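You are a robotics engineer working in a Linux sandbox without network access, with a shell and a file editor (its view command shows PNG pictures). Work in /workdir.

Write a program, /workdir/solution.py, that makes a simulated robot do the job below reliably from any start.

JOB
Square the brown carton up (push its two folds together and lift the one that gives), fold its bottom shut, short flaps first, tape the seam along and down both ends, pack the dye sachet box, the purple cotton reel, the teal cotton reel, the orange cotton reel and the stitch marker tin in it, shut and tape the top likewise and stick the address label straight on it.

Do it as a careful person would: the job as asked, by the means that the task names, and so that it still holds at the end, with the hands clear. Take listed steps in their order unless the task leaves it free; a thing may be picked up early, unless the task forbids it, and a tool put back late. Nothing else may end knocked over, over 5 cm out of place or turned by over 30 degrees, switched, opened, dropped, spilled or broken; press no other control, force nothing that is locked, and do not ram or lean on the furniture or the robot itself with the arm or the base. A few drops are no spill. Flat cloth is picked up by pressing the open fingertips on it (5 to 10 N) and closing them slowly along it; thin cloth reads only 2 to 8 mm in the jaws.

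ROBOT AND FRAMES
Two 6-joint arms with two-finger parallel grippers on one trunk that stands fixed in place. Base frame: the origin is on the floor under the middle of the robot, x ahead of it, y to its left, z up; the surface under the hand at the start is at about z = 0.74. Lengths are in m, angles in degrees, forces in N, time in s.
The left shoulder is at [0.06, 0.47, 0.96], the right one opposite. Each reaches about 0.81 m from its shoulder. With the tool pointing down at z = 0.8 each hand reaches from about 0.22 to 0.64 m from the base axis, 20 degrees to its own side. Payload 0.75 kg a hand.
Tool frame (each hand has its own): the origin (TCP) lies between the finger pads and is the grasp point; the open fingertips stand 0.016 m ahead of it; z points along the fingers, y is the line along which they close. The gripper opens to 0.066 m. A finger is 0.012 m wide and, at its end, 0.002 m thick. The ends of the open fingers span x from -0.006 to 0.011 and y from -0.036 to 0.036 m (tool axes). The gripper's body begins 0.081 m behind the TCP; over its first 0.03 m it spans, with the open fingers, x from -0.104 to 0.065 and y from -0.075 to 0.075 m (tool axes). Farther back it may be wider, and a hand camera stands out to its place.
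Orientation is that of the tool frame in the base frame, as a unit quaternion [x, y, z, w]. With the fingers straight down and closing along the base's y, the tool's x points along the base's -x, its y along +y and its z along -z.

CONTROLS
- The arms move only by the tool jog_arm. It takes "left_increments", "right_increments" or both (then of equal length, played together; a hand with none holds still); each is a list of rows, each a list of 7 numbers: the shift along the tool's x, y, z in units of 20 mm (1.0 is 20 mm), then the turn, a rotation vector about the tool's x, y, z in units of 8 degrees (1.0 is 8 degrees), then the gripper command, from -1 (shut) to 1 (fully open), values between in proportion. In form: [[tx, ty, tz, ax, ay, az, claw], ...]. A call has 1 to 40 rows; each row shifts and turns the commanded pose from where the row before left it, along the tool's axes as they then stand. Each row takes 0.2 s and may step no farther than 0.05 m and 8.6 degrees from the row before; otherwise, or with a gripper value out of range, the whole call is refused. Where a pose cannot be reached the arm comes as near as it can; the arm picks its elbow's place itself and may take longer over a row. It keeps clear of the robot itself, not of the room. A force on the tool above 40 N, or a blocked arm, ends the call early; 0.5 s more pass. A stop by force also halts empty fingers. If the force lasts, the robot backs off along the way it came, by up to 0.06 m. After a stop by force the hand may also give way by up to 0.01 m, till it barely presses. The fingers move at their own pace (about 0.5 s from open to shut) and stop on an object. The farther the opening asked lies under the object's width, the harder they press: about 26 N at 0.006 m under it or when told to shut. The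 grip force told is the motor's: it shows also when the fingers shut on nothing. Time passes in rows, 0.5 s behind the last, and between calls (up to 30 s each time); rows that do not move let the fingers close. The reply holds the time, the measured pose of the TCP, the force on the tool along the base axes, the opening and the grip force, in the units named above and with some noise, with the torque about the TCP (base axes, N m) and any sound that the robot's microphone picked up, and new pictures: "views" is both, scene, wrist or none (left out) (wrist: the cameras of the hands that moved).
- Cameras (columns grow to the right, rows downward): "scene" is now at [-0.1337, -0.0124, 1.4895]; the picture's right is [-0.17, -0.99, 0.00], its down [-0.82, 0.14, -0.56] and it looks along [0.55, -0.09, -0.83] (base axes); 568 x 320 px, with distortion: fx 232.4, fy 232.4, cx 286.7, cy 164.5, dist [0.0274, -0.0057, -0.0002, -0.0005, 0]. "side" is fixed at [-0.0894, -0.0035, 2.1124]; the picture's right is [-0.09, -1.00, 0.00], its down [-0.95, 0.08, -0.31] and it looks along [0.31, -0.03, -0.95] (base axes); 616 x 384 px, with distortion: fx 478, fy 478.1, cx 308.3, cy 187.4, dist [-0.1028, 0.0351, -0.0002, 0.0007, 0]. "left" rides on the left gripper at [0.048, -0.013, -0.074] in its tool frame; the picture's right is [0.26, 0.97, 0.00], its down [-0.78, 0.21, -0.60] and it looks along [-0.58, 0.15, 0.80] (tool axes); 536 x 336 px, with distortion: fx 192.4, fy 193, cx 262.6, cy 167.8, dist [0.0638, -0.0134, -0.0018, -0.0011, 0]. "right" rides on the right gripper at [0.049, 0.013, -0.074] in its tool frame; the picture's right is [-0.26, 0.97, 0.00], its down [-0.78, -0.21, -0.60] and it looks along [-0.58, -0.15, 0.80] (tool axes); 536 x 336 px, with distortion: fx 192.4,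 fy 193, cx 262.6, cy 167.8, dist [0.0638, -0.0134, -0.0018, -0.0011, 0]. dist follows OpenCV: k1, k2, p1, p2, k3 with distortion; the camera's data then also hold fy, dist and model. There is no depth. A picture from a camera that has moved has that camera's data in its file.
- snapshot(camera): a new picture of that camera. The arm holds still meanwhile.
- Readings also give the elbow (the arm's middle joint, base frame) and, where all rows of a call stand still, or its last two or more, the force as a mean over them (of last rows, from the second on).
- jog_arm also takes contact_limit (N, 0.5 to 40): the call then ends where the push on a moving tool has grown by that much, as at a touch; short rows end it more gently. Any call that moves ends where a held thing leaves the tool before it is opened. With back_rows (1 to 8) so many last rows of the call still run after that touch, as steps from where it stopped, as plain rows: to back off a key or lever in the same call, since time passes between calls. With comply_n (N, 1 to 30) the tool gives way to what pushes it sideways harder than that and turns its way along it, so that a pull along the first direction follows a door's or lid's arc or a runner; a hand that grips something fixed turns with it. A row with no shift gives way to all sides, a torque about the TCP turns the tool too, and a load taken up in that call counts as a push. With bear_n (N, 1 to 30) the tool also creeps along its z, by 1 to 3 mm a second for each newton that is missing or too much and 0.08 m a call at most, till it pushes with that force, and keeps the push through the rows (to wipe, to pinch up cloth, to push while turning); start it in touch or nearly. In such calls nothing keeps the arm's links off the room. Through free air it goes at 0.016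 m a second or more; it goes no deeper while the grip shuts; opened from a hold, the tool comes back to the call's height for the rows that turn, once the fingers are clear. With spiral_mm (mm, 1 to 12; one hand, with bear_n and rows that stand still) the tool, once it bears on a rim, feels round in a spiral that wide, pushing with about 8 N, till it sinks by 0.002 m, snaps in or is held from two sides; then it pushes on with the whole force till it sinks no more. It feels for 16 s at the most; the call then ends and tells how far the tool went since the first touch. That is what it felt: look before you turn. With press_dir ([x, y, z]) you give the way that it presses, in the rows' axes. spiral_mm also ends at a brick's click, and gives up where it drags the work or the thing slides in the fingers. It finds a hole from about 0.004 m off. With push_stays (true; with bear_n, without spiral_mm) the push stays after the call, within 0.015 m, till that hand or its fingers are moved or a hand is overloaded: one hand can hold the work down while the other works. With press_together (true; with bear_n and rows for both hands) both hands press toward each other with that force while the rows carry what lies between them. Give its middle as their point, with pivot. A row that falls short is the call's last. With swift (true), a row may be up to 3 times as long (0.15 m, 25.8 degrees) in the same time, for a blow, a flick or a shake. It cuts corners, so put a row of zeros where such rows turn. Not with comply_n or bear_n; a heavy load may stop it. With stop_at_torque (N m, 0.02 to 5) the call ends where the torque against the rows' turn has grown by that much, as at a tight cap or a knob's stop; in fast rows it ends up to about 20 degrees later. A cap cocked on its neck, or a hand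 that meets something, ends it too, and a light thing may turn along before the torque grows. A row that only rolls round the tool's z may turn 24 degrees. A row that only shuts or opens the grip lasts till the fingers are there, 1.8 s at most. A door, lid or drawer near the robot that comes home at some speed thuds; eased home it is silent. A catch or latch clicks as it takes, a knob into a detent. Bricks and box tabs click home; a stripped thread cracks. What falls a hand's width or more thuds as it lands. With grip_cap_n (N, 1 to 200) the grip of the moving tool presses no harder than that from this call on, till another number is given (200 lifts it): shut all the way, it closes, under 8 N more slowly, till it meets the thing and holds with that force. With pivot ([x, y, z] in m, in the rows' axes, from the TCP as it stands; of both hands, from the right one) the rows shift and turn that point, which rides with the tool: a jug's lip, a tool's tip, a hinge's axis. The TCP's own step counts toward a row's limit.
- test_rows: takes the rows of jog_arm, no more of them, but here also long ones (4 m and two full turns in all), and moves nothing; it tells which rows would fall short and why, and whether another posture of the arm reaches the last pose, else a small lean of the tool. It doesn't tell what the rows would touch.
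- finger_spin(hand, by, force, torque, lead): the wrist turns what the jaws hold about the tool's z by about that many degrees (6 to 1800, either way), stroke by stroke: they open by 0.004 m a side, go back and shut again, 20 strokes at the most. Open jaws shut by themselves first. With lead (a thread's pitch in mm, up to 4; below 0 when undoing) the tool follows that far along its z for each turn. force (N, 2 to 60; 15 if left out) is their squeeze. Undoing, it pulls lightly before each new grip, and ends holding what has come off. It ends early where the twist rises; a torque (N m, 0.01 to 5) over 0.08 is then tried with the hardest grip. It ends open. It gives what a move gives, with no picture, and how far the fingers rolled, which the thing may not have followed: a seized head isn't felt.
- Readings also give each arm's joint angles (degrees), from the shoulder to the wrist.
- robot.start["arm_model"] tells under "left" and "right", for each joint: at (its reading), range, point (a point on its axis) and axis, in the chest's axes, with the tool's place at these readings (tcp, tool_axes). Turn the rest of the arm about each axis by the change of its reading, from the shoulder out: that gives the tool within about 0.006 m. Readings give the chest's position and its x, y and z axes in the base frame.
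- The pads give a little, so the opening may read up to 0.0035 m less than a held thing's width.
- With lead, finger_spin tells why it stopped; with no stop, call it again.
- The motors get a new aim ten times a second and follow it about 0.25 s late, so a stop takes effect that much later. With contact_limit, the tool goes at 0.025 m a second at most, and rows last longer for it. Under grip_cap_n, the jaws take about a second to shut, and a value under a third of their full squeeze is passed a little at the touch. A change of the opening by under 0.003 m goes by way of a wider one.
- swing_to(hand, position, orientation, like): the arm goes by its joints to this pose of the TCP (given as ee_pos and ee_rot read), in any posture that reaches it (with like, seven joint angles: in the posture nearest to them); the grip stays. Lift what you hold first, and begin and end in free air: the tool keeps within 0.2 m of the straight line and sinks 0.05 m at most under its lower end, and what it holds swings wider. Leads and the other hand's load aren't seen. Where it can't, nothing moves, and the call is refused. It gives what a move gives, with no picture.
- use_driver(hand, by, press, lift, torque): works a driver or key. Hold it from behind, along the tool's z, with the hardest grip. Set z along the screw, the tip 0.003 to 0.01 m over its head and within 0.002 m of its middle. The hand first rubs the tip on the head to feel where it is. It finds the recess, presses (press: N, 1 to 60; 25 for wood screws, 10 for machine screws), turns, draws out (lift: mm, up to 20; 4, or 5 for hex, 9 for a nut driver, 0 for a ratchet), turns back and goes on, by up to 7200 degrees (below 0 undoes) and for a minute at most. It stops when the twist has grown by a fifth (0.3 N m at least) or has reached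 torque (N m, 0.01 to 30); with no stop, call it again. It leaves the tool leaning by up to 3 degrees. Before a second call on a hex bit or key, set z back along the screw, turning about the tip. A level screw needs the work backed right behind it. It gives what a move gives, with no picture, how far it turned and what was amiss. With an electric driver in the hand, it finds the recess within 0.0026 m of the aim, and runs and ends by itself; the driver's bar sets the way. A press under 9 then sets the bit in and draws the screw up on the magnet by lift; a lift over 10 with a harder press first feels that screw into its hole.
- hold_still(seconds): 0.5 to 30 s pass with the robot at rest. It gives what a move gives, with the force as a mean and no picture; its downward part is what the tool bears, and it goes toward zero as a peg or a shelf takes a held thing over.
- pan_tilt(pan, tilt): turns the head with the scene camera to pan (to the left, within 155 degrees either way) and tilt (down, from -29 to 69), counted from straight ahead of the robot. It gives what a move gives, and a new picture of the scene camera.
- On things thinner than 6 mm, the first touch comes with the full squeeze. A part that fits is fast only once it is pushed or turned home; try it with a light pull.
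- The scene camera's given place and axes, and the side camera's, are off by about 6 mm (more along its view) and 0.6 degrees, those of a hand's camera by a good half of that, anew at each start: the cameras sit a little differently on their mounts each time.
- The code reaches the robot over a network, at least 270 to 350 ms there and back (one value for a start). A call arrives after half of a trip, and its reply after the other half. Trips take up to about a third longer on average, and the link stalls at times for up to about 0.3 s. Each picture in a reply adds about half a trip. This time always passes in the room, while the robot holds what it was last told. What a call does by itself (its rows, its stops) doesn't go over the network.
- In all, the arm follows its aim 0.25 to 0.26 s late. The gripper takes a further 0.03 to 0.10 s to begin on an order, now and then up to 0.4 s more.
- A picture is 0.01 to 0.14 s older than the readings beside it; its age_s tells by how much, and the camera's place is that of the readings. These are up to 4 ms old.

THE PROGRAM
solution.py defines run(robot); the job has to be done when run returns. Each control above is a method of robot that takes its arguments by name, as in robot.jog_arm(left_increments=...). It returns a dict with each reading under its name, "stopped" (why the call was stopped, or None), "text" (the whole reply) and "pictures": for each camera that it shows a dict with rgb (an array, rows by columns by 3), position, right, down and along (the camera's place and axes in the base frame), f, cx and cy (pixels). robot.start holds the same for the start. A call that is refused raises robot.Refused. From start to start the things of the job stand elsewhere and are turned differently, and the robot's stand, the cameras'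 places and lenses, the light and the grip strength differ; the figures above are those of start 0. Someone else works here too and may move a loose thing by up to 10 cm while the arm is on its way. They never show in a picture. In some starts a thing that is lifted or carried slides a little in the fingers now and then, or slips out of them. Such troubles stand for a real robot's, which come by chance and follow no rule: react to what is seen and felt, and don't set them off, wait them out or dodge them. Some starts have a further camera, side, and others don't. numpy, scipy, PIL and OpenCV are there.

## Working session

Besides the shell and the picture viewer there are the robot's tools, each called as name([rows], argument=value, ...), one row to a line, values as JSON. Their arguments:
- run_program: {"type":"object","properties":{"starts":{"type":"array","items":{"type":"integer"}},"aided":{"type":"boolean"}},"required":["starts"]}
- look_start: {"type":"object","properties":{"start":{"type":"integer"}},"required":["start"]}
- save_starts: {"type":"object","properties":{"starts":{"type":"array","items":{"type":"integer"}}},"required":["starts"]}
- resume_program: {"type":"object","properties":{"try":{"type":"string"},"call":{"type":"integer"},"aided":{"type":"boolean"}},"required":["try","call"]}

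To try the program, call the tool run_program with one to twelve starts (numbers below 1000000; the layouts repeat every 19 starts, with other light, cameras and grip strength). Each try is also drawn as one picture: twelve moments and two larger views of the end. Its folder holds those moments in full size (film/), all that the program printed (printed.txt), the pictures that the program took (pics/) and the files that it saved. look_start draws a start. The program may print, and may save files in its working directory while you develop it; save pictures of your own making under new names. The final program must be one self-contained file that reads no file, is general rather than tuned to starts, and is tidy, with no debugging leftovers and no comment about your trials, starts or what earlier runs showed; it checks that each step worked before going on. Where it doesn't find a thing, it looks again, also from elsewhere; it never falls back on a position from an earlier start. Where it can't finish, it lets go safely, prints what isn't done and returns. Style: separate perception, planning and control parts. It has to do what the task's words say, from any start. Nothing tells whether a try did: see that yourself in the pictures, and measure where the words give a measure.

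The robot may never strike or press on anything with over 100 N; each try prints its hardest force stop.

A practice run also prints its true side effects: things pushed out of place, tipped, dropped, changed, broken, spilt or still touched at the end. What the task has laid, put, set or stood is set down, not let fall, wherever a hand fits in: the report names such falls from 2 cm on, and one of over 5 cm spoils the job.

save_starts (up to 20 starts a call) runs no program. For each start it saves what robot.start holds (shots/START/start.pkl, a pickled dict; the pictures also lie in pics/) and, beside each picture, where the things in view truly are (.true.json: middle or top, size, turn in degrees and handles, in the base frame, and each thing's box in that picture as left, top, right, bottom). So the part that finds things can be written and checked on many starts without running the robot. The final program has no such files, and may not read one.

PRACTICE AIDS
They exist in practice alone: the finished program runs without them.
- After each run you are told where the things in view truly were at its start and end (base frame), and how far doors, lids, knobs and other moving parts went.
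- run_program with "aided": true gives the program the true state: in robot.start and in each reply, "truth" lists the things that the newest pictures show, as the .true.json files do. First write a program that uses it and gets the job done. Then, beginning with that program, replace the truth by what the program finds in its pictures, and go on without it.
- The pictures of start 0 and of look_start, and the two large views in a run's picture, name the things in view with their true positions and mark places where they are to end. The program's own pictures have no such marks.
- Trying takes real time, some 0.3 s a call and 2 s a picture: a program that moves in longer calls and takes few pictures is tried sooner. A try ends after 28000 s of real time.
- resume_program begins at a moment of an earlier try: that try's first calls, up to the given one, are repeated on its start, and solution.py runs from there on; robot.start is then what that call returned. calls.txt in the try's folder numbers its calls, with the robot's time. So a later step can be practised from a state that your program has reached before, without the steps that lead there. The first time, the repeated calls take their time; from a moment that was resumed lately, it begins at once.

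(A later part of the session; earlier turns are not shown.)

View /workdir/runs/118_start294/film.png

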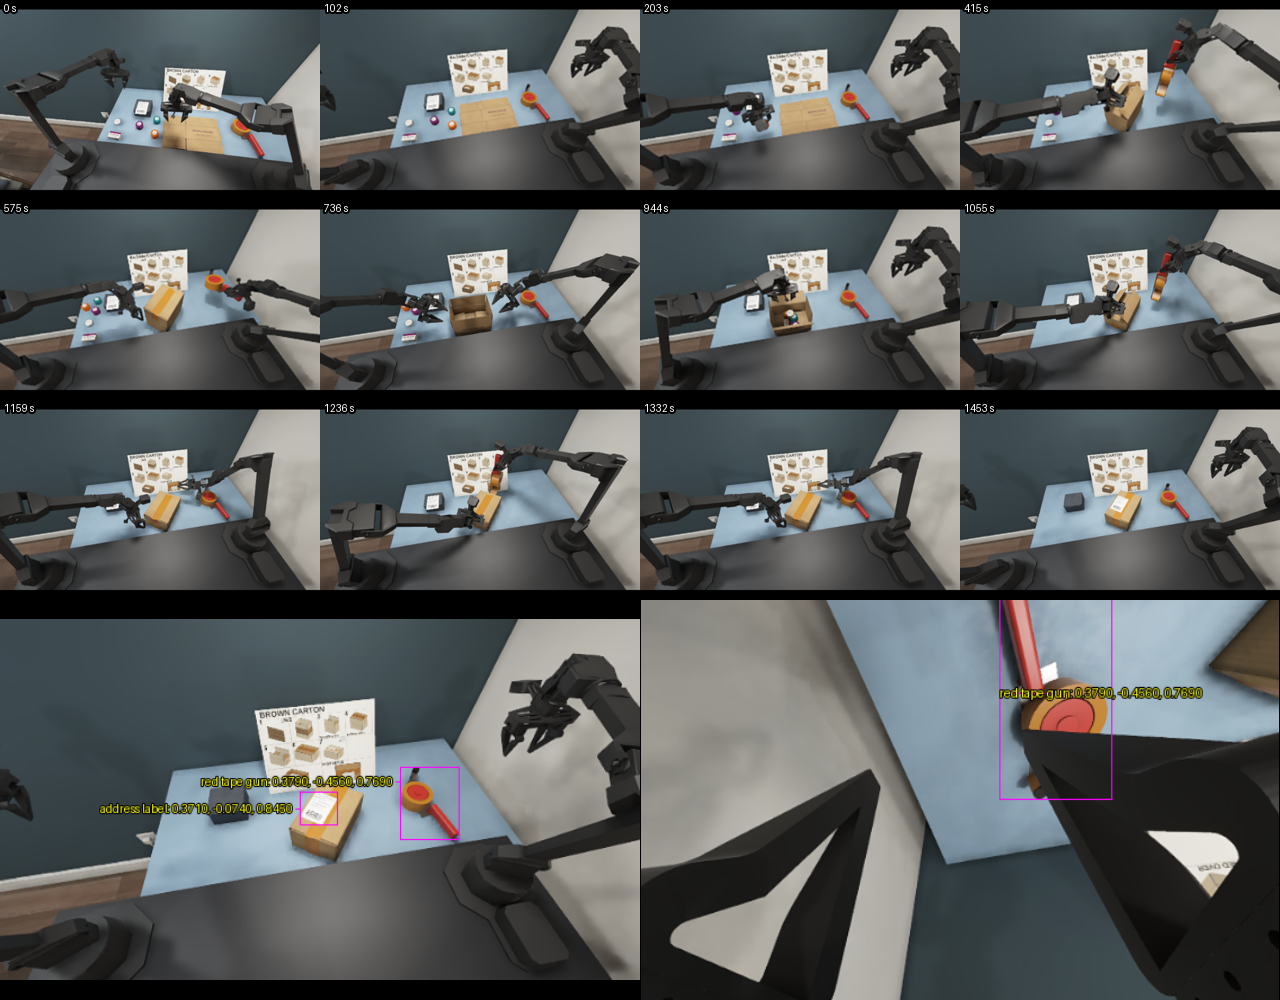

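```bash
cd /workdir && cp -r dev/src dev/src_old10 && cat dev/src/1_geometry.py
```

```text
"""Erect a flat carton, tape its bottom, pack it, tape its top and label it.

Lengths are in metres, angles in degrees and forces in newtons. A pose is a 4 x 4 matrix,
in the base frame unless its name says otherwise. The file has five parts: geometry,
perception, planning, control, and the steps of the job.
"""
import itertools
from contextlib import suppress
from dataclasses import dataclass, field, replace
from functools import cache, cached_property, partial

import cv2
import numpy as np
from scipy.optimize import least_squares
from scipy.spatial.transform import Rotation


class Failure(Exception):
    """Something did not work out; the message says what."""


class Unreachable(Failure):
    """An arm cannot take a pose."""


# ======================================================================================
# Geometry
# ======================================================================================

X, Y, Z = np.eye(3)


def sin(degrees):
    return np.sin(np.radians(degrees))


def cos(degrees):
    return np.cos(np.radians(degrees))


def wrap(degrees, period=360):
    return (degrees + period / 2) % period - period / 2


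def length(vector):
    return np.linalg.norm(vector, axis=-1)


def unit(vector):
    return np.asarray(vector, float) / length(vector)


def shift(x=0.0, y=0.0, z=0.0):
    pose = np.eye(4)
    pose[:3, 3] = x, y, z
    return pose


def spin(vector):
    """The turn by a rotation vector."""
    pose = np.eye(4)
    pose[:3, :3] = cv2.Rodrigues(np.radians(np.asarray(vector, float)))[0]
    return pose


def turn(axis, degrees):
    return spin(unit(axis) * degrees)


def twist(pose):
    """The rotation vector of a pose."""
    return np.degrees(Rotation.from_matrix(pose[:3, :3]).as_rotvec())


def inverse(pose):
    result = np.eye(4)
    result[:3, :3] = pose[:3, :3].T
    result[:3, 3] = -pose[:3, :3].T @ pose[:3, 3]
    return result


def apply(pose, points):
    return np.asarray(points, float) @ pose[:3, :3].T + pose[:3, 3]


def origin(pose):
    return pose[:3, 3]


def heading(pose):
    """The direction of a pose's x axis, seen from above."""
    return np.degrees(np.arctan2(pose[1, 0], pose[0, 0]))


def placed(x, y, z, yaw=0.0):
    return shift(x, y, z) @ turn(Z, yaw)


def aimed(point, z_axis, x_towards):
    """The pose at a point with the given z axis, its x axis as near to x_towards as may be."""
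    z_axis = unit(z_axis)
    x_axis = unit(x_towards - z_axis * (z_axis @ x_towards))
    pose = shift(*point)
    pose[:3, :3] = np.column_stack([x_axis, np.cross(z_axis, x_axis), z_axis])
    return pose


def blend(first, second, share):
    pose = first @ spin(share * twist(inverse(first) @ second))
    pose[:3, 3] = origin(first) + share * (origin(second) - origin(first))
    return pose


def apart(first, second):
    """Distance and angle between two poses."""
    return length(origin(second) - origin(first)), length(twist(inverse(first) @ second))


def grid(*axes):
    return np.array(list(itertools.product(*axes)), float)


# ---- The robot -----------------------------------------------------------------------

SIDES = ("left", "right")
OUTWARD = {"left": 1.0, "right": -1.0}
SHOULDER = {side: np.array([0.06, 0.47 * OUTWARD[side], 0.96]) for side in SIDES}
UPPER_ARM, FOREARM, WRIST_TO_TCP = np.hypot(0.3, 0.06), 0.3, 0.2
LONGEST_SPAN = 0.596
ELBOW_KINK = np.degrees(np.arctan2(0.06, 0.3))
JOINT_RANGE = np.array([[-170, -100, 28, -170, 8, -171], [170, 66, 174, 170, 122, 171]], float)
FLANGE_TO_TOOL = aimed((WRIST_TO_TCP, 0, 0), X, -Z)
FULL_OPENING = 0.066
FINGERTIP = 0.016
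FINGER_WIDTH = 0.012
CAMERA_PLACE = {side: np.array([0.0485, -0.013 * OUTWARD[side], -0.074]) for side in SIDES}
CAMERA_AXIS = {side: unit([-0.58, 0.15 * OUTWARD[side], 0.8]) for side in SIDES}


def chain(side, joints):
    """The TCP's pose, the six joint axes and a point on each of them."""
    sense = -OUTWARD[side]
    base = shift(*SHOULDER[side]) @ spin(Z * sense * joints[0])
    elbow = origin(base @ spin(Y * (joints[1] + ELBOW_KINK)) @ shift(z=UPPER_ARM))
    forearm = base @ spin(Y * (joints[1] + joints[2] - 90))
    forearm[:3, 3] = wrist = elbow + FOREARM * forearm[:3, 0]
    rolled = forearm @ spin(X * sense * joints[3])
    bent = rolled @ spin(Y * joints[4])
    axes = [sense * Z, base[:3, 1], base[:3, 1], sense * forearm[:3, 0], rolled[:3, 1], sense * bent[:3, 0]]
    points = [SHOULDER[side], SHOULDER[side], elbow, wrist, wrist, wrist]
    return bent @ spin(X * sense * joints[5]) @ FLANGE_TO_TOOL, np.array(axes), np.array(points)


def tool_pose(side, joints):
    return chain(side, joints)[0]


def joints_for(side, pose):
    """The joint angles for a TCP pose, elbow up and wrist bent down, regardless of their range."""
    sense = -OUTWARD[side]
    wrist = origin(pose) - WRIST_TO_TCP * pose[:3, 2] - SHOULDER[side]
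    span = min(length(wrist), UPPER_ARM + FOREARM - 1e-6)
    at_shoulder = np.arccos(np.clip((UPPER_ARM**2 + span**2 - FOREARM**2) / (2 * UPPER_ARM * span), -1, 1))
    at_elbow = np.arccos((UPPER_ARM**2 + FOREARM**2 - span**2) / (2 * UPPER_ARM * FOREARM))
    bearing = np.degrees(np.arctan2(wrist[1], wrist[0]))
    lift = np.degrees(np.arctan2(length(wrist[:2]), wrist[2]) - at_shoulder) - ELBOW_KINK
    elbow = 180 - np.degrees(at_elbow) + ELBOW_KINK
    rest = (spin(Z * bearing) @ spin(Y * (lift + elbow - 90))).T[:3, :3] @ pose[:3, :3] @ FLANGE_TO_TOOL[:3, :3].T
    roll, bend, last = np.degrees([np.arctan2(rest[1, 0], -rest[2, 0]), np.arccos(np.clip(rest[0, 0], -1, 1)),
                                   np.arctan2(rest[0, 1], rest[0, 2])])
    return np.array([sense * bearing, lift, elbow, sense * roll, bend, sense * last])


def within_reach(side, pose):
    """A pose, drawn a little towards the shoulder if it would stretch the arm out."""
    wrist = origin(pose) - WRIST_TO_TCP * pose[:3, 2] - SHOULDER[side]
    return shift(*-np.clip(length(wrist) - LONGEST_SPAN, 0, 0.03) * unit(wrist)) @ pose


def joint_margin(joints):
    """Degrees left to the nearest end of a joint's range; negative beyond it."""
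    return min(np.min(joints - JOINT_RANGE[0]), np.min(JOINT_RANGE[1] - joints))


@cache
def hand_points(opening=FULL_OPENING):
    """Points on the outside of a gripper, in its tool frame."""
    fingers = [grid((0.0025 - wide, 0.0025 + wide), (-opening / 2 - thick, opening / 2 + thick), (z,))
               for z, wide, thick in ((FINGERTIP, 0.006, 0.003), (0.0, 0.01, 0.008), (-0.017, 0.016, 0.016),
                                      (-0.033, 0.022, 0.024), (-0.05, 0.028, 0.029), (-0.062, 0.025, 0.029))]
    body = [grid((-0.018, 0.022), (-0.075, -0.04, 0.04, 0.075), (-0.076, -0.1)), grid((-0.03, 0.03), (-0.035, 0.035), (-0.081, -0.14, -0.2))]
    cameras = [grid((-0.104, -0.065), (-0.022, 0.022), (-0.091, -0.135)), grid((0.055, 0.065), (-0.02, 0.02), (-0.072, -0.09))]
    return np.vstack(fingers + body + cameras)


def arm_points(side, joints, held):
    """Points on the outside of the forearm, and the given points of the tool frame."""
    pose, _, points = chain(side, joints)
    forearm = points[3] + np.linspace(0, 1, 5)[:, None] * (points[2] - points[3])
    return np.vstack([apply(pose, held), *(forearm + 0.035 * way for way in (X, -X, Y, -Y, -Z))])


def fingertips(point, pointing, x_towards):
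    """The TCP pose that has the middle between the fingertips at a point."""
    return aimed(point, pointing, x_towards) @ shift(z=-FINGERTIP)


# ---- The things of the job -----------------------------------------------------------

TABLE = 0.74

CARD = 0.003
HALF_LENGTH, HALF_WIDTH = 0.113, 0.078
WALL, FLAP = 0.101, 0.076
FLAT_SKEW, FLAT_HEIGHT = 2.0, 0.0112

REEL, TIN = (0.049, 0.049, 0.042), (0.049, 0.049, 0.026)
ITEMS = {"dye sachet box": (0.075, 0.04, 0.03), "purple cotton reel": REEL, "teal cotton reel": REEL,
         "orange cotton reel": REEL, "stitch marker tin": TIN}

LABEL_HEIGHT, LABEL_LENGTH, LABEL_WIDTH = 0.815, 0.114, 0.076

# The tape gun's frame: x along the handle towards the roller, z along the roll's axle.
GUN_SIZE = (0.31, 0.125, 0.058)
GUN_HUB, GUN_HANDLE, GUN_ROLLER = np.array([[0.04, 0.007, 0], [-0.093, -0.017, 0], [0.139, -0.048, 0]])
ROLL_RADIUS, ROLLER_RADIUS = 0.055, 0.015
# A gun that has fallen may lie upside down, or stand on its roll and its handle's end.
UPSIDE_DOWN = shift(z=GUN_SIZE[2]) @ turn(X, 180)
ON_EDGE = shift(0, -GUN_SIZE[2] / 2, 0.049) @ turn(Y, -20.7) @ turn(X, -90)


def outside(beyond):
    """The distance from a shape, given how far a point lies beyond each pair of its sides."""
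    return length(np.maximum(beyond, 0)) + np.minimum(beyond.max(axis=-1), 0)


@dataclass(frozen=True)
class Box:
    """A block, by the pose of its middle and its half sizes."""
    pose: np.ndarray
    half: np.ndarray

    def corners(self):
        return apply(self.pose, grid((-1, 1), (-1, 1), (-1, 1)) * self.half)

    def distance(self, points):
        """How far points are from the block; negative inside it."""
        return outside(np.abs(apply(inverse(self.pose), points)) - self.half)

    def hit(self, eye, points):
        """Which of the rays from eye through the points meet the block."""
        local = inverse(self.pose)
        start = apply(local, eye)
        rays = apply(local, points) - start + 1e-12
        near, far = (-self.half - start) / rays, (self.half - start) / rays
        return np.minimum(near, far).max(axis=-1) < np.maximum(near, far).min(axis=-1)


class Drum(Box):
    """The upright cylinder that fills a block."""

    def corners(self):
        return apply(self.pose, [(cos(angle), sin(angle), end) for angle in range(0, 360, 30) for end in (-1, 1)] * self.half)

    def distance(self, points):
        local = apply(inverse(self.pose), points)
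        return outside(np.stack([length(local[..., :2]), np.abs(local[..., 2])], axis=-1) - self.half[1:])


def block(pose, size):
    """A block of the given size that stands on a pose."""
    return Box(pose @ shift(z=size[2] / 2), np.array(size) / 2)


BASE_PLATE = block(shift(0, 0, 0.755), (0.362, 1.4, 0.075))
PEDESTALS = [Drum(shift(*SHOULDER[side][:2], 0.86), np.array([0.115, 0.115, 0.055])) for side in SIDES]


def hand_bulk(pose):
    return [Box(pose @ shift(z=-0.09), np.array([0.03, 0.075, 0.106])), Box(pose @ shift(-0.02, 0, -0.11), np.array([0.085, 0.025, 0.036]))]


def bulk(name, place):
    """The room that a thing takes at its place on the table."""
    if name == "leaflet":
        return [block(place @ turn(Y, 20) @ shift(0.1), (0.2, 0.42, 0.285))]
    if name == "label feeder":
        return [block(place @ shift(0.026), (0.118, 0.12, LABEL_HEIGHT - TABLE))]
    if name == "address label":
        return bulk("label feeder", place) + [block(place @ shift(z=LABEL_HEIGHT - TABLE - 0.01), (LABEL_LENGTH, LABEL_WIDTH, 0.01))]
    box = block(place, ITEMS.get(name, GUN_SIZE))
    return [Drum(box.pose, box.half) if box.half[0] == box.half[1] else box]


def bulks(places, *without):
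    return [box for name, place in places.items() if name not in without for box in bulk(name, place)]


def gun_blocks(gun):
    """The tape gun's roll and handle, which have warm colours."""
    roll = [Box(gun @ shift(*GUN_HUB) @ turn(Z, angle), np.array([ROLL_RADIUS, 0.0147, 0.024])) for angle in range(0, 180, 30)]
    return roll + [Box(gun @ shift(*GUN_HANDLE), np.array([0.062, 0.0115, 0.016]))]


@dataclass(frozen=True)
class Carton:
    """The carton as a tube of four walls with a flap at both ends of each.

    Its frame has x along the long walls and z through the tube. Skew is the angle between
    a long and a short wall. The flaps of the upper (+z) and lower end are listed for the
    walls at -y, +x, +y, -x, by how far they are folded in.
    """
    pose: np.ndarray
    skew: float = 90.0
    upper: tuple = (0.0, 0.0, 0.0, 0.0)
    lower: tuple = (0.0, 0.0, 0.0, 0.0)

    @property
    def rim(self):
        """The frame in the middle of the upper end, level with the outside of its shut flaps."""
        return self.pose @ shift(z=WALL / 2 + CARD / 2)

    @property
    def lying(self):
        return abs(self.pose[2, 2]) < 0.5

    def with_flaps(self, long=None, short=None):
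        """The carton with both long or both short flaps of its upper end at another angle."""
        angles = zip(self.upper, (long, short) * 2)
        return replace(self, upper=tuple(old if new is None else new for old, new in angles))

    def folds(self):
        """The four folds between the walls, at mid-height and on the inside, in the carton's frame."""
        long, short = (HALF_LENGTH - CARD) * X, (HALF_WIDTH - CARD) * (cos(self.skew) * X + sin(self.skew) * Y)
        return np.array([-long - short, long - short, long + short, -long + short])

    def panels(self):
        folds, boxes = self.folds(), []
        for index, (start, end) in enumerate(zip(folds, np.roll(folds, -1, axis=0))):
            span = length(end - start)
            wall = self.pose @ aimed((start + end) / 2, Z, end - start) @ shift(y=-CARD / 2)
            boxes.append(Box(wall, np.array([span, CARD, WALL]) / 2))
            hinge = WALL / 2 - CARD * (index % 2)
            for way, angle in ((1, self.upper[index]), (-1, self.lower[index])):
                flap = wall @ shift(z=way * hinge) @ turn(X, -way * angle) @ shift(z=way * FLAP / 2)
                boxes.append(Box(flap, np.array([span - 2 * CARD, CARD, FLAP]) / 2))
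        return boxes

    def corners(self):
        return np.vstack([panel.corners() for panel in self.panels()])

    def bulk(self):
        corners = apply(inverse(self.pose), self.corners())
        low, high = corners.min(axis=0), corners.max(axis=0)
        return Box(self.pose @ shift(*(low + high) / 2), (high - low) / 2)

    def sides(self):
        """The walls and the upper flaps, thickened outwards: what is in the way of a hand that reaches in."""
        return [Box(panel.pose @ shift(y=-0.02), panel.half + 0.02 * Y) for index, panel in enumerate(self.panels()) if index % 3 < 2]

    def resting(self):
        """Raised or lowered so that it touches the table."""
        return replace(self, pose=shift(z=TABLE - self.corners()[:, 2].min()) @ self.pose)

    def place(self):
        """For the standing tube, the level frame on the table under its middle."""
        return placed(*origin(self.pose)[:2], TABLE, heading(self.pose))

    def bed(self):
        """For the lying tube, the level frame on the table under the middle of its lowest wall."""
        return placed(*apply(self.pose, self.folds()[:2].mean(axis=0))[:2], TABLE, heading(self.pose))


SHUT = (90.0,) * 4


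def lying_carton(bed, skew=FLAT_SKEW):
    across = HALF_WIDTH - CARD
    return Carton(bed @ shift(across * cos(skew), 0, CARD + across * sin(skew)) @ turn(X, 90), skew)


def standing_carton(place, lower=(0.0,) * 4):
    return Carton(place, lower=lower).resting()
```

```bash
cd /workdir && sed -n 1,256p dev/src/2_perception.py
```

```text
# ======================================================================================
# Perception
# ======================================================================================

TABLE_COLOUR = np.array([0.8, 0.92, 1.0])
WORKTOP = grid(np.arange(0.24, 0.5, 0.01), np.arange(-0.5, 0.3, 0.01), (TABLE,))


def ramp(value, low, high):
    """0 at low and 1 at high, linear between them."""
    return np.clip((value - low) / (high - low), 0, 1).astype(np.float32)


class Shot:
    """One picture with its camera. Until calibrated, the camera is where the robot says."""

    def __init__(self, name, picture, joints=None):
        self.name, self.joints, self.rgb = name, joints, picture["rgb"]
        self.pose = aimed(picture["position"], picture["along"], np.array(picture["right"]))
        self.mount = self.pose if joints is None else inverse(tool_pose(name, joints)) @ self.pose
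        self.focal = np.array([picture["f"], picture.get("fy", picture["f"])])
        self.centre = np.array([picture["cx"], picture["cy"]])
        self.distortion = picture.get("dist", (0.0,) * 5)
        self.gains = np.ones(3)

    @property
    def eye(self):
        return origin(self.pose)

    def locate(self, offsets, mount_error):
        """Moves the camera to where the arm's joint offsets and the error of its mount put it."""
        carrier = np.eye(4) if self.joints is None else tool_pose(self.name, self.joints + offsets)
        self.pose = carrier @ self.mount @ shift(*mount_error[:3]) @ spin(mount_error[3:])

    def project(self, points):
        local = (points - self.eye) @ self.pose[:3, :3]
        x, y = np.moveaxis(local[..., :2] / np.maximum(local[..., 2:], 1e-3), -1, 0)
        k1, k2, p1, p2, k3 = self.distortion
        r2 = np.minimum(x * x + y * y, 3.5)
        radial = 1 + r2 * (k1 + r2 * (k2 + r2 * k3))
        bent = [x * radial + 2 * p1 * x * y + p2 * (r2 + 2 * x * x), y * radial + p1 * (r2 + 2 * y * y) + 2 * p2 * x * y]
        return np.stack(bent, axis=-1) * self.focal + self.centre

    def shows(self, points):
        pixels = self.project(points)
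        inside = np.all((pixels >= 1) & (pixels <= np.array(self.rgb.shape[1::-1]) - 2), axis=-1)
        return inside & ((points - self.eye) @ self.pose[:3, 2] > 0.02)

    def read(self, channel, pixels):
        """A channel's values at the given pixels, of any array shape."""
        table = np.float32(pixels).reshape(-1, pixels.shape[-2], 2)
        values = cv2.remap(channel, table, None, cv2.INTER_LINEAR, borderMode=cv2.BORDER_REPLICATE)
        return values.reshape(pixels.shape[:-1] + channel.shape[2:])

    def at(self, channel, points):
        """A channel's values at points in space; 0 where they are out of the picture."""
        return self.read(channel, self.project(points)) * self.shows(points)

    @cached_property
    def untoned(self):
        """The picture, smoothed, with the camera's flattening of bright colours undone and overexposed ones deepened."""
        linear = (np.float32(self.rgb) / 255)**2.2
        colours = (linear / (1 - 0.65 * linear))**(1 / 2.2)
        colours += 0.8 * ramp(np.float32(self.rgb), 248, 254) * (colours - colours.min(axis=2, keepdims=True))
        return cv2.GaussianBlur(colours, (0, 0), 0.7)

    def worktop(self):
        """The colours seen where the table's top is."""
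        points = WORKTOP[self.shows(WORKTOP)]
        return self.read(self.untoned, self.project(points)) if len(points) else np.zeros((0, 3))

    def table_colour(self):
        """The colour that the bare table has in this picture; None if too little of it shows."""
        colours = self.worktop()
        total = colours.sum(axis=1)
        pale = (total > 0.7 * np.percentile([0, *total], 80)) & (colours[:, 0] - colours[:, 2] < 0.07 * total)
        return np.median(colours[pale], axis=0) if pale.sum() > 20 else None

    @cached_property
    def colour(self):
        """The picture, balanced and exposed so that the table has its true colour; overexposed white stays white."""
        colours = self.worktop() * self.gains / TABLE_COLOUR
        exposures = colours.mean(axis=1)
        table = (np.ptp(colours, axis=1) < 0.12 * exposures) & (exposures > 0.5)
        exposure = np.median(exposures[table]) if table.sum() > 60 else 1.0
        colour = np.float32(self.untoned * self.gains / exposure)
        overexposed = ramp(np.float32(self.rgb[..., 2:]), 240, 250)
        return np.maximum(colour, overexposed * colour[..., :1])

    @cached_property
    def light(self):
        return self.colour.mean(axis=2)

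    @cached_property
    def warmth(self):
        """About 0.2 on card, 0 on white and grey, and -0.07 on the table."""
        return (self.colour[..., 0] - self.colour[..., 2]) / (3 * self.light + 0.15)

    @cached_property
    def card(self):
        """1 on card and other warm colours, -1 on light or cold ones, 0 on the dark arms, which may hide card."""
        light = ramp(self.warmth, 0.1, 0.05) * ramp(self.light, 0.45, 0.6)
        cold = ramp(self.warmth, -0.02, -0.05) * ramp(self.light, 0.2, 0.3)
        return ramp(self.warmth, 0.075, 0.13) * ramp(self.light, 0.1, 0.2) - np.maximum(light, cold)

    @cached_property
    def hues(self):
        """For each colour that the things have, how much a pixel is of it, from 0 to 1."""
        red, green, blue = np.moveaxis(self.colour / (3 * self.light[..., None] + 0.15), -1, 0)
        lit = ramp(self.light, 0.35, 0.5)
        hues = {"purple": ramp(np.minimum(red, blue) - green, 0.03, 0.1),
                "teal": ramp(np.minimum(green, blue) - red, 0.1, 0.19) * ramp(self.light, 0.15, 0.25),
                "orange": ramp(red - blue, 0.25, 0.33) * ramp(green - blue, 0.06, 0.12),
                "red": ramp(red - green, 0.15, 0.27) * ramp(np.abs(green - blue), 0.1, 0.06),
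                "bright": ramp(self.light, 0.5, 1.0)}
        plain = 1 - np.maximum.reduce([hues[name] for name in ("purple", "teal", "orange", "red")])
        paleness = ramp(self.warmth, -0.055, -0.02)
        hues["white"] = paleness * ramp(self.warmth, 0.15, 0.11) * plain * ramp(self.light, 0.5, 0.75)
        hues["table"] = (1 - paleness) * plain * lit
        return hues


# ---- Finding a shape in views from above ---------------------------------------------

class Chart:
    """A square grid of cells on a level plane, onto which pictures and shapes are drawn."""

    def __init__(self, centre, half, cell):
        self.centre, self.cell, self.middle = np.array(centre, float), cell, int(round(half / cell))
        steps = np.arange(-self.middle, self.middle + 1) * cell
        self.points = self.centre + np.stack([*np.meshgrid(steps, steps), np.zeros((len(steps),) * 2)], axis=-1)

    def shadow(self, boxes, eye):
        """The cells that blocks cover as seen from eye."""
        mask = np.zeros(self.points.shape[:2], np.uint8)
        for box in boxes:
            rays = box.corners() - eye
            spots = eye + rays * ((self.centre[2] - eye[2]) / np.minimum(rays[:, 2], -0.02))[:, None]
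            cells = ((spots - self.centre)[:, :2] / self.cell + self.middle) * 16
            cv2.fillConvexPoly(mask, cv2.convexHull(np.int32(np.round(cells))), 1, shift=4)
        return np.float32(mask)


def correlate(values, template):
    return cv2.filter2D(values, -1, template, borderType=cv2.BORDER_CONSTANT)


@dataclass(frozen=True)
class Patch:
    """A level part of a pattern, and how much each hue seen there speaks for the thing.

    It is the band from inner to outer round a rectangle, which may be as small as a point.
    """
    height: float
    hues: dict
    outer: float
    inner: float = -1.0
    half: tuple = (0.0, 0.0)
    centre: tuple = (0.0, 0.0)

    def stencil(self, chart, yaw):
        distance = outside(np.abs(apply(turn(Z, -yaw), chart.points)[..., :2] - self.centre) - self.half)
        cover = ramp(np.minimum(self.outer - distance, distance - self.inner), -chart.cell / 2, chart.cell / 2)
        return cover / cover.sum()

    def size(self):
        return length(self.centre) + length(self.half) + self.outer


def reel_pattern(hue):
    top, radius = TABLE + REEL[2], REEL[0] / 2
    return [Patch(top, {hue: 0.5, "white": -0.2, "table": -0.5}, radius, 0.016), Patch(top, {hue: -0.3, "white": 0.2}, 0.015),
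            Patch(TABLE + REEL[2] / 2, {hue: 0.3, "table": -0.3}, radius),
            Patch(TABLE + REEL[2] / 2, {hue: -0.3, "table": 0.2}, radius + 0.025, radius + 0.01)]


def dye_box_pattern():
    long, short, height = ITEMS["dye sachet box"]
    half = (long / 2, short / 2)
    inside, around = {"white": 0.3, "purple": 0.3, "table": -0.3}, {"white": -0.2, "purple": -0.2, "table": 0.2}
    return [Patch(TABLE + height, {"purple": 0.5}, 0, half=half)] + [
        patch for level in (TABLE, TABLE + height) for patch in (Patch(level, inside, 0, half=half), Patch(level, around, 0.012, 0, half))]


def tin_pattern():
    """A white lid; the side is bare metal, which mirrors what is near."""
    top, radius = TABLE + TIN[2], TIN[0] / 2
    coloured = dict.fromkeys(("purple", "teal", "orange", "red"), -0.6)
    return [Patch(top, {"white": 0.7, "table": -0.6, **coloured}, radius), Patch(top, {"white": -0.6, "table": 0.2}, radius + 0.012, radius),
            Patch(TABLE, {"white": 0.1, "table": -0.1}, radius)]


LABEL_HALF = (LABEL_LENGTH / 2, LABEL_WIDTH / 2)
PATTERNS = {
    "purple cotton reel": reel_pattern("purple"),
    "teal cotton reel": reel_pattern("teal"),
    "orange cotton reel": reel_pattern("orange"),
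    "dye sachet box": dye_box_pattern(),
    "stitch marker tin": tin_pattern(),
    "address label": [Patch(LABEL_HEIGHT, {"white": 0.4, "table": -0.4}, 0, half=LABEL_HALF),
                      Patch(LABEL_HEIGHT, {"bright": 0.6}, 0, -0.007, LABEL_HALF),
                      Patch(LABEL_HEIGHT, {"bright": -0.6, "white": -0.1}, 0.01, 0, LABEL_HALF)],
    "tape gun": [Patch(TABLE + 0.055, {"red": 0.4, "orange": -0.3, "table": -0.3}, 0.038, centre=GUN_HUB[:2]),
                 Patch(TABLE + 0.055, {"orange": 0.3, "red": -0.3, "table": -0.3}, ROLL_RADIUS, 0.039, centre=GUN_HUB[:2]),
                 Patch(TABLE + 0.03, {"red": 0.4, "table": -0.4}, 0, half=(0.06, 0.0115), centre=GUN_HANDLE[:2]),
                 Patch(TABLE + 0.03, {"red": -0.3}, 0.02, 0, (0.06, 0.0115), GUN_HANDLE[:2])],
    "leaflet": [Patch(TABLE, {"white": 0.6, "table": -0.6}, 0, half=(0.01, 0.21), centre=(0.01, 0)),
                Patch(TABLE, {"white": -0.6, "table": 0.4}, 0, half=(0.01, 0.21), centre=(-0.01, 0)),
                Patch(TABLE, {"white": -0.2}, 0, half=(0.01, 0.02), centre=(0.01, 0.235)),
                Patch(TABLE, {"white": -0.2}, 0, half=(0.01, 0.02), centre=(0.01, -0.235))],
}
FALLEN_GUN = [
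    (UPSIDE_DOWN, [Patch(TABLE + 0.052, {"red": 0.2, "orange": -0.2, "table": -0.2}, 0, half=(0.02, 0.008), centre=(0.04, -0.031)),
                   Patch(TABLE + 0.052, {"orange": 0.2, "red": -0.2, "table": -0.2}, 0, half=(0.02, 0.006), centre=(0.04, -0.052)),
                   Patch(TABLE + 0.055, {"red": -0.6, "orange": -0.6}, 0, half=(0.05, 0.025), centre=(0.025, 0.01)),
                   Patch(TABLE + 0.03, {"red": 0.6, "table": -0.4}, 0, half=(0.06, 0.0115), centre=(-0.093, 0.017)),
                   Patch(TABLE + 0.03, {"red": -0.4}, 0.02, 0, (0.06, 0.0115), (-0.093, 0.017))]),
    (ON_EDGE, [Patch(TABLE + 0.1, {"orange": 0.6, "red": -0.6, "table": -0.4}, 0, half=(0.035, 0.022), centre=(0.03, 0)),
               Patch(TABLE + 0.1, {"orange": -0.3}, 0, half=(0.035, 0.008), centre=(0.03, -0.038)),
               Patch(TABLE + 0.04, {"red": 0.6, "table": -0.4}, 0, half=(0.05, 0.014), centre=(-0.1, 0)),
               Patch(TABLE + 0.04, {"red": -0.4}, 0.02, 0.002, (0.05, 0.016), (-0.1, 0))]),
]
TURNS = {"dye sachet box": range(-90, 90, 10), "address label": range(-42, 43, 6), "tape gun": range(-180, 180, 6),
         "leaflet": range(-30, 31, 3)}


def match(shots, pattern, centre, radius, yaws, cell, others, level):
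    """The pose, level above the table, where a pattern fits the pictures best, and its best score in any one of them.

    What the pictures show of the other things does not count.
    """
    size = max(patch.size() for patch in pattern)
    charts = {patch.height: Chart((*centre[:2], patch.height + level), radius + size, cell) for patch in pattern}
    chart, stencil = Chart((*centre[:2], TABLE + level), radius + size, cell), Chart((0, 0, 0), size + cell, cell)
    allowed = length(chart.points - chart.centre) <= radius
    for box in others:
        allowed &= box.distance(chart.points + 0.014 * Z) > 0.012
    distances = [length(chart.points - shot.eye) for shot in shots]
    sharpness = [np.maximum(ramp((shot.eye[2] - TABLE) / far, 0.5, 0.65), ramp(far, 0.28, 0.22)) for shot, far in zip(shots, distances)]
    worth = {height: [sharp * (1 - plane.shadow(others, shot.eye)) for shot, sharp in zip(shots, sharpness)]
             for height, plane in charts.items()}
    views = [[shot.at(sum(weight * shot.hues[hue] for hue, weight in patch.hues.items()), charts[patch.height].points) * share
              for shot, share in zip(shots, worth[patch.height])] for patch in pattern]
    best = (-np.inf, (0, 0), 0)
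    for yaw in yaws:
        score = sum(correlate(np.float32(sum(seen)), patch.stencil(stencil, yaw)) for patch, seen in zip(pattern, views))
        index = np.unravel_index(np.argmax(np.where(allowed, score, -np.inf)), allowed.shape)
        best = max(best, (score[index], index, yaw), key=lambda entry: entry[0])
    _, index, yaw = best
    singly = sum(np.array([correlate(np.float32(view), patch.stencil(stencil, yaw))[index] for view in seen])
                 for patch, seen in zip(pattern, views))
    return placed(*chart.points[index], yaw), singly.max() * allowed[index]
```

```bash
cd /workdir && sed -n 356,577p dev/src/2_perception.py
```

```text
def place_points(boxes, index, local):
    poses = np.array([box.pose for box in boxes])[index]
    return np.einsum("nij,nj->ni", poses[:, :3, :3], local) + poses[:, :3, 3]


@dataclass
class Outline:
    """Points of a model's outline in a picture, and where along its normals the card was seen to end."""
    index: np.ndarray
    local: np.ndarray
    normal: np.ndarray
    seen: np.ndarray

    def misfit(self, shot, boxes):
        """In pixels."""
        return np.sum((shot.project(place_points(boxes, self.index, self.local)) - self.seen) * self.normal, axis=1)


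def trace_outline(shot, boxes, reach, sign):
    """Looks for the end of the card within reach pixels of the model's outline; with sign -1 the card is outside of it."""
    index, local, axis = edge_points(boxes)
    points = place_points(boxes, index, local)
    poses = np.array([box.pose for box in boxes])[index]
    outward = np.cross(points - shot.eye, poses[np.arange(len(axis)), :3, axis])
    outward *= (np.sign(np.sum(outward * (points - poses[:, :3, 3]), axis=1)) / (length(outward) + 1e-9))[:, None]
    pixel = length(points - shot.eye)[:, None] / shot.focal[0]
    keep = shot.shows(points)
    for probe, box in itertools.product((points + 0.0002 * outward, points + 4 * pixel * outward), boxes):
        keep &= ~box.hit(shot.eye, probe)
    if not keep.any():
        return Outline(index[keep], local[keep], np.zeros((0, 2)), np.zeros((0, 2)))
    start = shot.project(points[keep])
    tangent = shot.project(points[keep] + 1e-3 * poses[np.arange(len(axis)), :3, axis][keep]) - start
    normal = tangent[:, ::-1] * (-1, 1) / (length(tangent)[:, None] + 1e-9)
    normal *= np.sign(np.sum((shot.project((points + 1e-3 * outward)[keep]) - start) * normal, axis=1))[:, None]
    steps = np.arange(-reach - 3, reach + 4)
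    lines = start[:, None] + steps[:, None] * normal[:, None]
    warmth, card = sign * shot.read(shot.warmth, lines), sign * shot.read(shot.card, lines)
    slope = warmth[:, 2:-4] - warmth[:, 4:-2]
    merit = slope * (card[:, :-6] > 0.5) * (card[:, 6:] < -0.5) * (1 - 0.5 * np.abs(steps[3:-3]) / reach)
    row, best = np.arange(len(start)), np.clip(merit.argmax(axis=1), 1, 2 * reach - 1)
    before, peak, after = (slope[row, best + step] for step in (-1, 0, 1))
    fine = np.clip(0.5 * (before - after) / np.minimum(before - 2 * peak + after, -1e-6), -0.5, 0.5)
    found = merit[row, best] > 0.02
    seen = start + (best - reach + fine)[:, None] * normal
    return Outline(index[keep][found], local[keep][found], normal[found], seen[found])


def fit_outline(shots, build, spread, reaches, sign=1, noise=3.0):
    """The parameters that bring a model's outline onto the card's in all pictures.

    build(parameters) returns the model's blocks and may move the cameras. The parameters
    start at 0 and are expected to be within spread. Returns them, and for each picture
    the misfits of its outline points.
    """
    x = np.zeros(len(spread))
    for reach in reaches:
        boxes = build(x * spread)
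        outlines = [trace_outline(shot, boxes, reach, sign) for shot in shots]

        def misfits(values):
            model = build(values * spread)
            return [outline.misfit(shot, model) for shot, outline in zip(shots, outlines)]

        first = np.concatenate(misfits(x))
        slopes = np.column_stack([np.concatenate(misfits(x + 0.01 * axis)) - first for axis in np.eye(len(x))]) / 0.01
        step = np.zeros(len(x))
        for scale in np.geomspace(reach, max(0.7, reach / 6), 6):
            weighted = slopes.T / (noise**2 * (1 + ((first + slopes @ step) / scale)**2))
            step = -np.linalg.solve(weighted @ slopes + np.eye(len(x)), weighted @ first + x)
        x += step
    return x * spread, misfits(x)


def card_shares(shots, carton):
    """How much of the carton's model is card in the pictures, and how much of a band round it.

    The top of the upright carton does not count, since other things may show there.
    """
    chart = Chart(origin(carton.pose), 0.3, 0.003)
    ignored = [BASE_PLATE] + [block(carton.rim, (0.2, 0.145, 0))] * (carton.lower == SHUT)
    inside, around = [], []
    for shot in shots:
        shadow = chart.shadow(carton.panels(), shot.eye)
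        card = shot.at(shot.card, chart.points) * (1 - chart.shadow(ignored, shot.eye))
        inside.append(card[cv2.erode(shadow, np.ones((3, 3))) > 0])
        around.append(card[cv2.dilate(shadow, np.ones((9, 9))) > cv2.dilate(shadow, np.ones((5, 5)))])
    inside, around = (np.mean(card > 0.5) / (np.mean(np.abs(card) > 0.5) + 1e-9) for card in map(np.concatenate, (inside, around)))
    return inside, around


def confirmed(shots, carton, misfits):
    """Whether the carton's model covers the card, and the card ends at the model's outline."""
    close = np.abs(np.concatenate(misfits)) < 2
    inside, around = card_shares(shots, carton)
    say(f"      confirm in {inside:.3f} around {around:.2f}", close.sum(), "%.2f" % (close.sum() / max(1, len(close))))  #DEV
    return inside > 0.94 and around < 0.35 and close.sum() > max(60, 0.75 * len(close))


def nudged(carton, x, y, yaw):
    """The carton shifted on the table and turned about its middle."""
    centre = origin(carton.pose)
    return replace(carton, pose=placed(*centre + (x, y, 0), yaw) @ shift(*-centre) @ carton.pose)


def with_flaps_seen(shots, carton):
    """The carton with a long flap at another angle, where it covers clearly more of the card in the pictures."""
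    chart = Chart(origin(carton.pose), 0.3, 0.003)
    cards = [shot.at(shot.card, chart.points) for shot in shots]

    def covered(model):
        return sum(np.sum(card * chart.shadow(model.panels(), shot.eye)) for card, shot in zip(cards, shots))

    for index in () if carton.lying else (0, 2):
        best = max((replace(carton, upper=(*carton.upper[:index], angle, *carton.upper[index + 1:])) for angle in range(-60, 91, 6)), key=covered)
        if covered(best) > covered(carton) + 1500:
            say("      flap seen", index, best.upper[index], round(covered(best) - covered(carton)))  #DEV
            carton = best
    return carton


def fit_carton(shots, start):
    """The carton with its place, skew and flaps fitted to the pictures, and the misfits."""
    def varied(values):
        moved = nudged(start, *values[:3])
        return replace(moved, skew=start.skew + values[3], upper=tuple(np.round(start.upper + values[4:], 2))).resting()

    flaps = [1e-3 if start.lying or start.upper == SHUT else 3 if abs(angle) < 10 else 10 for angle in start.upper]
    values, misfits = fit_outline(shots, lambda values: varied(values).panels(), np.array([0.015, 0.015, 5, 6] + flaps), (16, 10, 6, 3))
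    return varied(values), misfits


def locate_carton(shots, guesses):
    """The carton as the pictures show it, starting from the first of the guesses that leads there; else None."""
    for (radius, turns), guess in itertools.product(((0.02, range(-8, 9, 4)), (0.16, range(-40, 41, 5))), guesses):
        carton, misfits = fit_carton(shots, search_carton(shots, guess, radius, turns))
        seen = with_flaps_seen(shots, carton)
        if seen is not carton:
            carton, misfits = fit_carton(shots, seen)
        if confirmed(shots, carton, misfits):
            return carton
    return None


def taped_shares(shots, rim):
    """How much of the tape's lane is warmer than the card beside it: down the -x end, along the seam and down the +x end."""
    across, down = np.linspace(-0.012, 0.012, 5), np.linspace(-0.015, -0.04, 6)
    lanes = [(grid((-HALF_LENGTH,), across, down), -X), (grid(np.linspace(-0.1, 0.1, 21), across, (0,)), Z),
             (grid((HALF_LENGTH,), across, down), X)]
    shares = []
    for points, normal in lanes:
        taped = np.zeros(len(points), bool)
        for shot in shots:
            if unit(apply(inverse(rim), shot.eye) - points.mean(axis=0)) @ normal > 0.15:
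                lane, *beside = (shot.at(shot.warmth, apply(rim, points + aside * Y)) for aside in (0, -0.048, 0.048))
                card = np.median(beside, axis=1).max()
                taped |= lane > (card if card > 0.1 else 0.17) + 0.04
                say("      lane", shot.name, normal, np.percentile(lane, (5, 50, 95)).round(2), np.median(beside, axis=1).round(2))  #DEV
        shares.append(taped.mean())
    return np.array(shares)


def locate_gun(shots, tcp, grip):
    """How the hand at tcp holds the gun, as the TCP's pose in the gun's frame; None if it does not show."""
    def varied(values):
        return shift(*origin(grip) + values[:3]) @ spin(values[3:]) @ shift(*-origin(grip)) @ grip

    spread = np.array([0.004, 0.002, 0.004, 0.7, 5, 0.7])
    values, misfits = fit_outline(shots, lambda values: gun_blocks(tcp @ inverse(varied(values))), spread, (20, 12, 6, 3))
    close = np.abs(np.concatenate(misfits)) < 2
    say("      gun fit", values, [len(m) for m in misfits], close.mean())  #DEV
    return varied(values) if close.sum() > max(15, 0.6 * len(close)) else None


def locate_label(shots, frame, tilting):
    """The label's pose in a frame near which it is expected, in front of card; None if it does not show."""
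    def build(values):
        return [Box(frame @ placed(*values[:4]) @ spin([*values[4:], 0]), np.array([*LABEL_HALF, 1e-4]))]

    spread = np.array([0.008, 0.008, tilting / 2000, 8, tilting / 2, tilting])
    values, misfits = fit_outline(shots, build, spread, (24, 12, 6, 3), sign=-1)
    close = np.abs(np.concatenate(misfits)) < 2
    say("      label fit", values, [len(m) for m in misfits], close.sum())  #DEV
    return placed(*values[:2], 0, values[3]) if close.sum() > max(10, 0.6 * len(close)) else None


# ---- Calibration ---------------------------------------------------------------------

@dataclass
class Calibration:
    """How the arms' joints and the cameras differ from what the robot tells, and the cameras' colour gains."""
    offsets: dict = field(default_factory=lambda: {name: np.zeros(6) for name in SIDES + ("scene",)})
    mounts: dict = field(default_factory=lambda: {name: np.zeros(6) for name in SIDES + ("scene",)})
    gains: dict = field(default_factory=dict)

    def balance(self, shots):
        """Sets the gains of the shots' cameras from the colour of the table."""
        for name in {shot.name for shot in shots}:
            colours = [shot.table_colour() for shot in shots if shot.name == name]
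            self.gains[name] = TABLE_COLOUR / np.median([colour for colour in colours if colour is not None] or [TABLE_COLOUR], axis=0)

    def correct(self, shot):
        shot.locate(self.offsets[shot.name], self.mounts[shot.name])
        shot.gains = self.gains.get(shot.name, shot.gains)
        return shot

    def solve(self, shots, flat):
        """Fits offsets and mounts to the flat carton's outline; returns that carton and the misfits."""
        joint, mount = [0.8] * 3 + [2.5] * 3, [0.003] * 3 + [0.35] * 3
        spread = np.array([0.02, 0.02, 3] + 2 * (joint + mount) + [0.006] * 3 + [0.6] * 3)

        def build(values):
            self.offsets["left"], self.mounts["left"], self.offsets["right"], self.mounts["right"], \
                self.mounts["scene"] = values[3:].reshape(5, 6)
            for shot in shots:
                self.correct(shot)
            return nudged(flat, *values[:3]).panels()

        values, misfits = fit_outline(shots, build, spread, (40, 24, 12, 6, 3))
        return nudged(flat, *values[:3]), misfits
```

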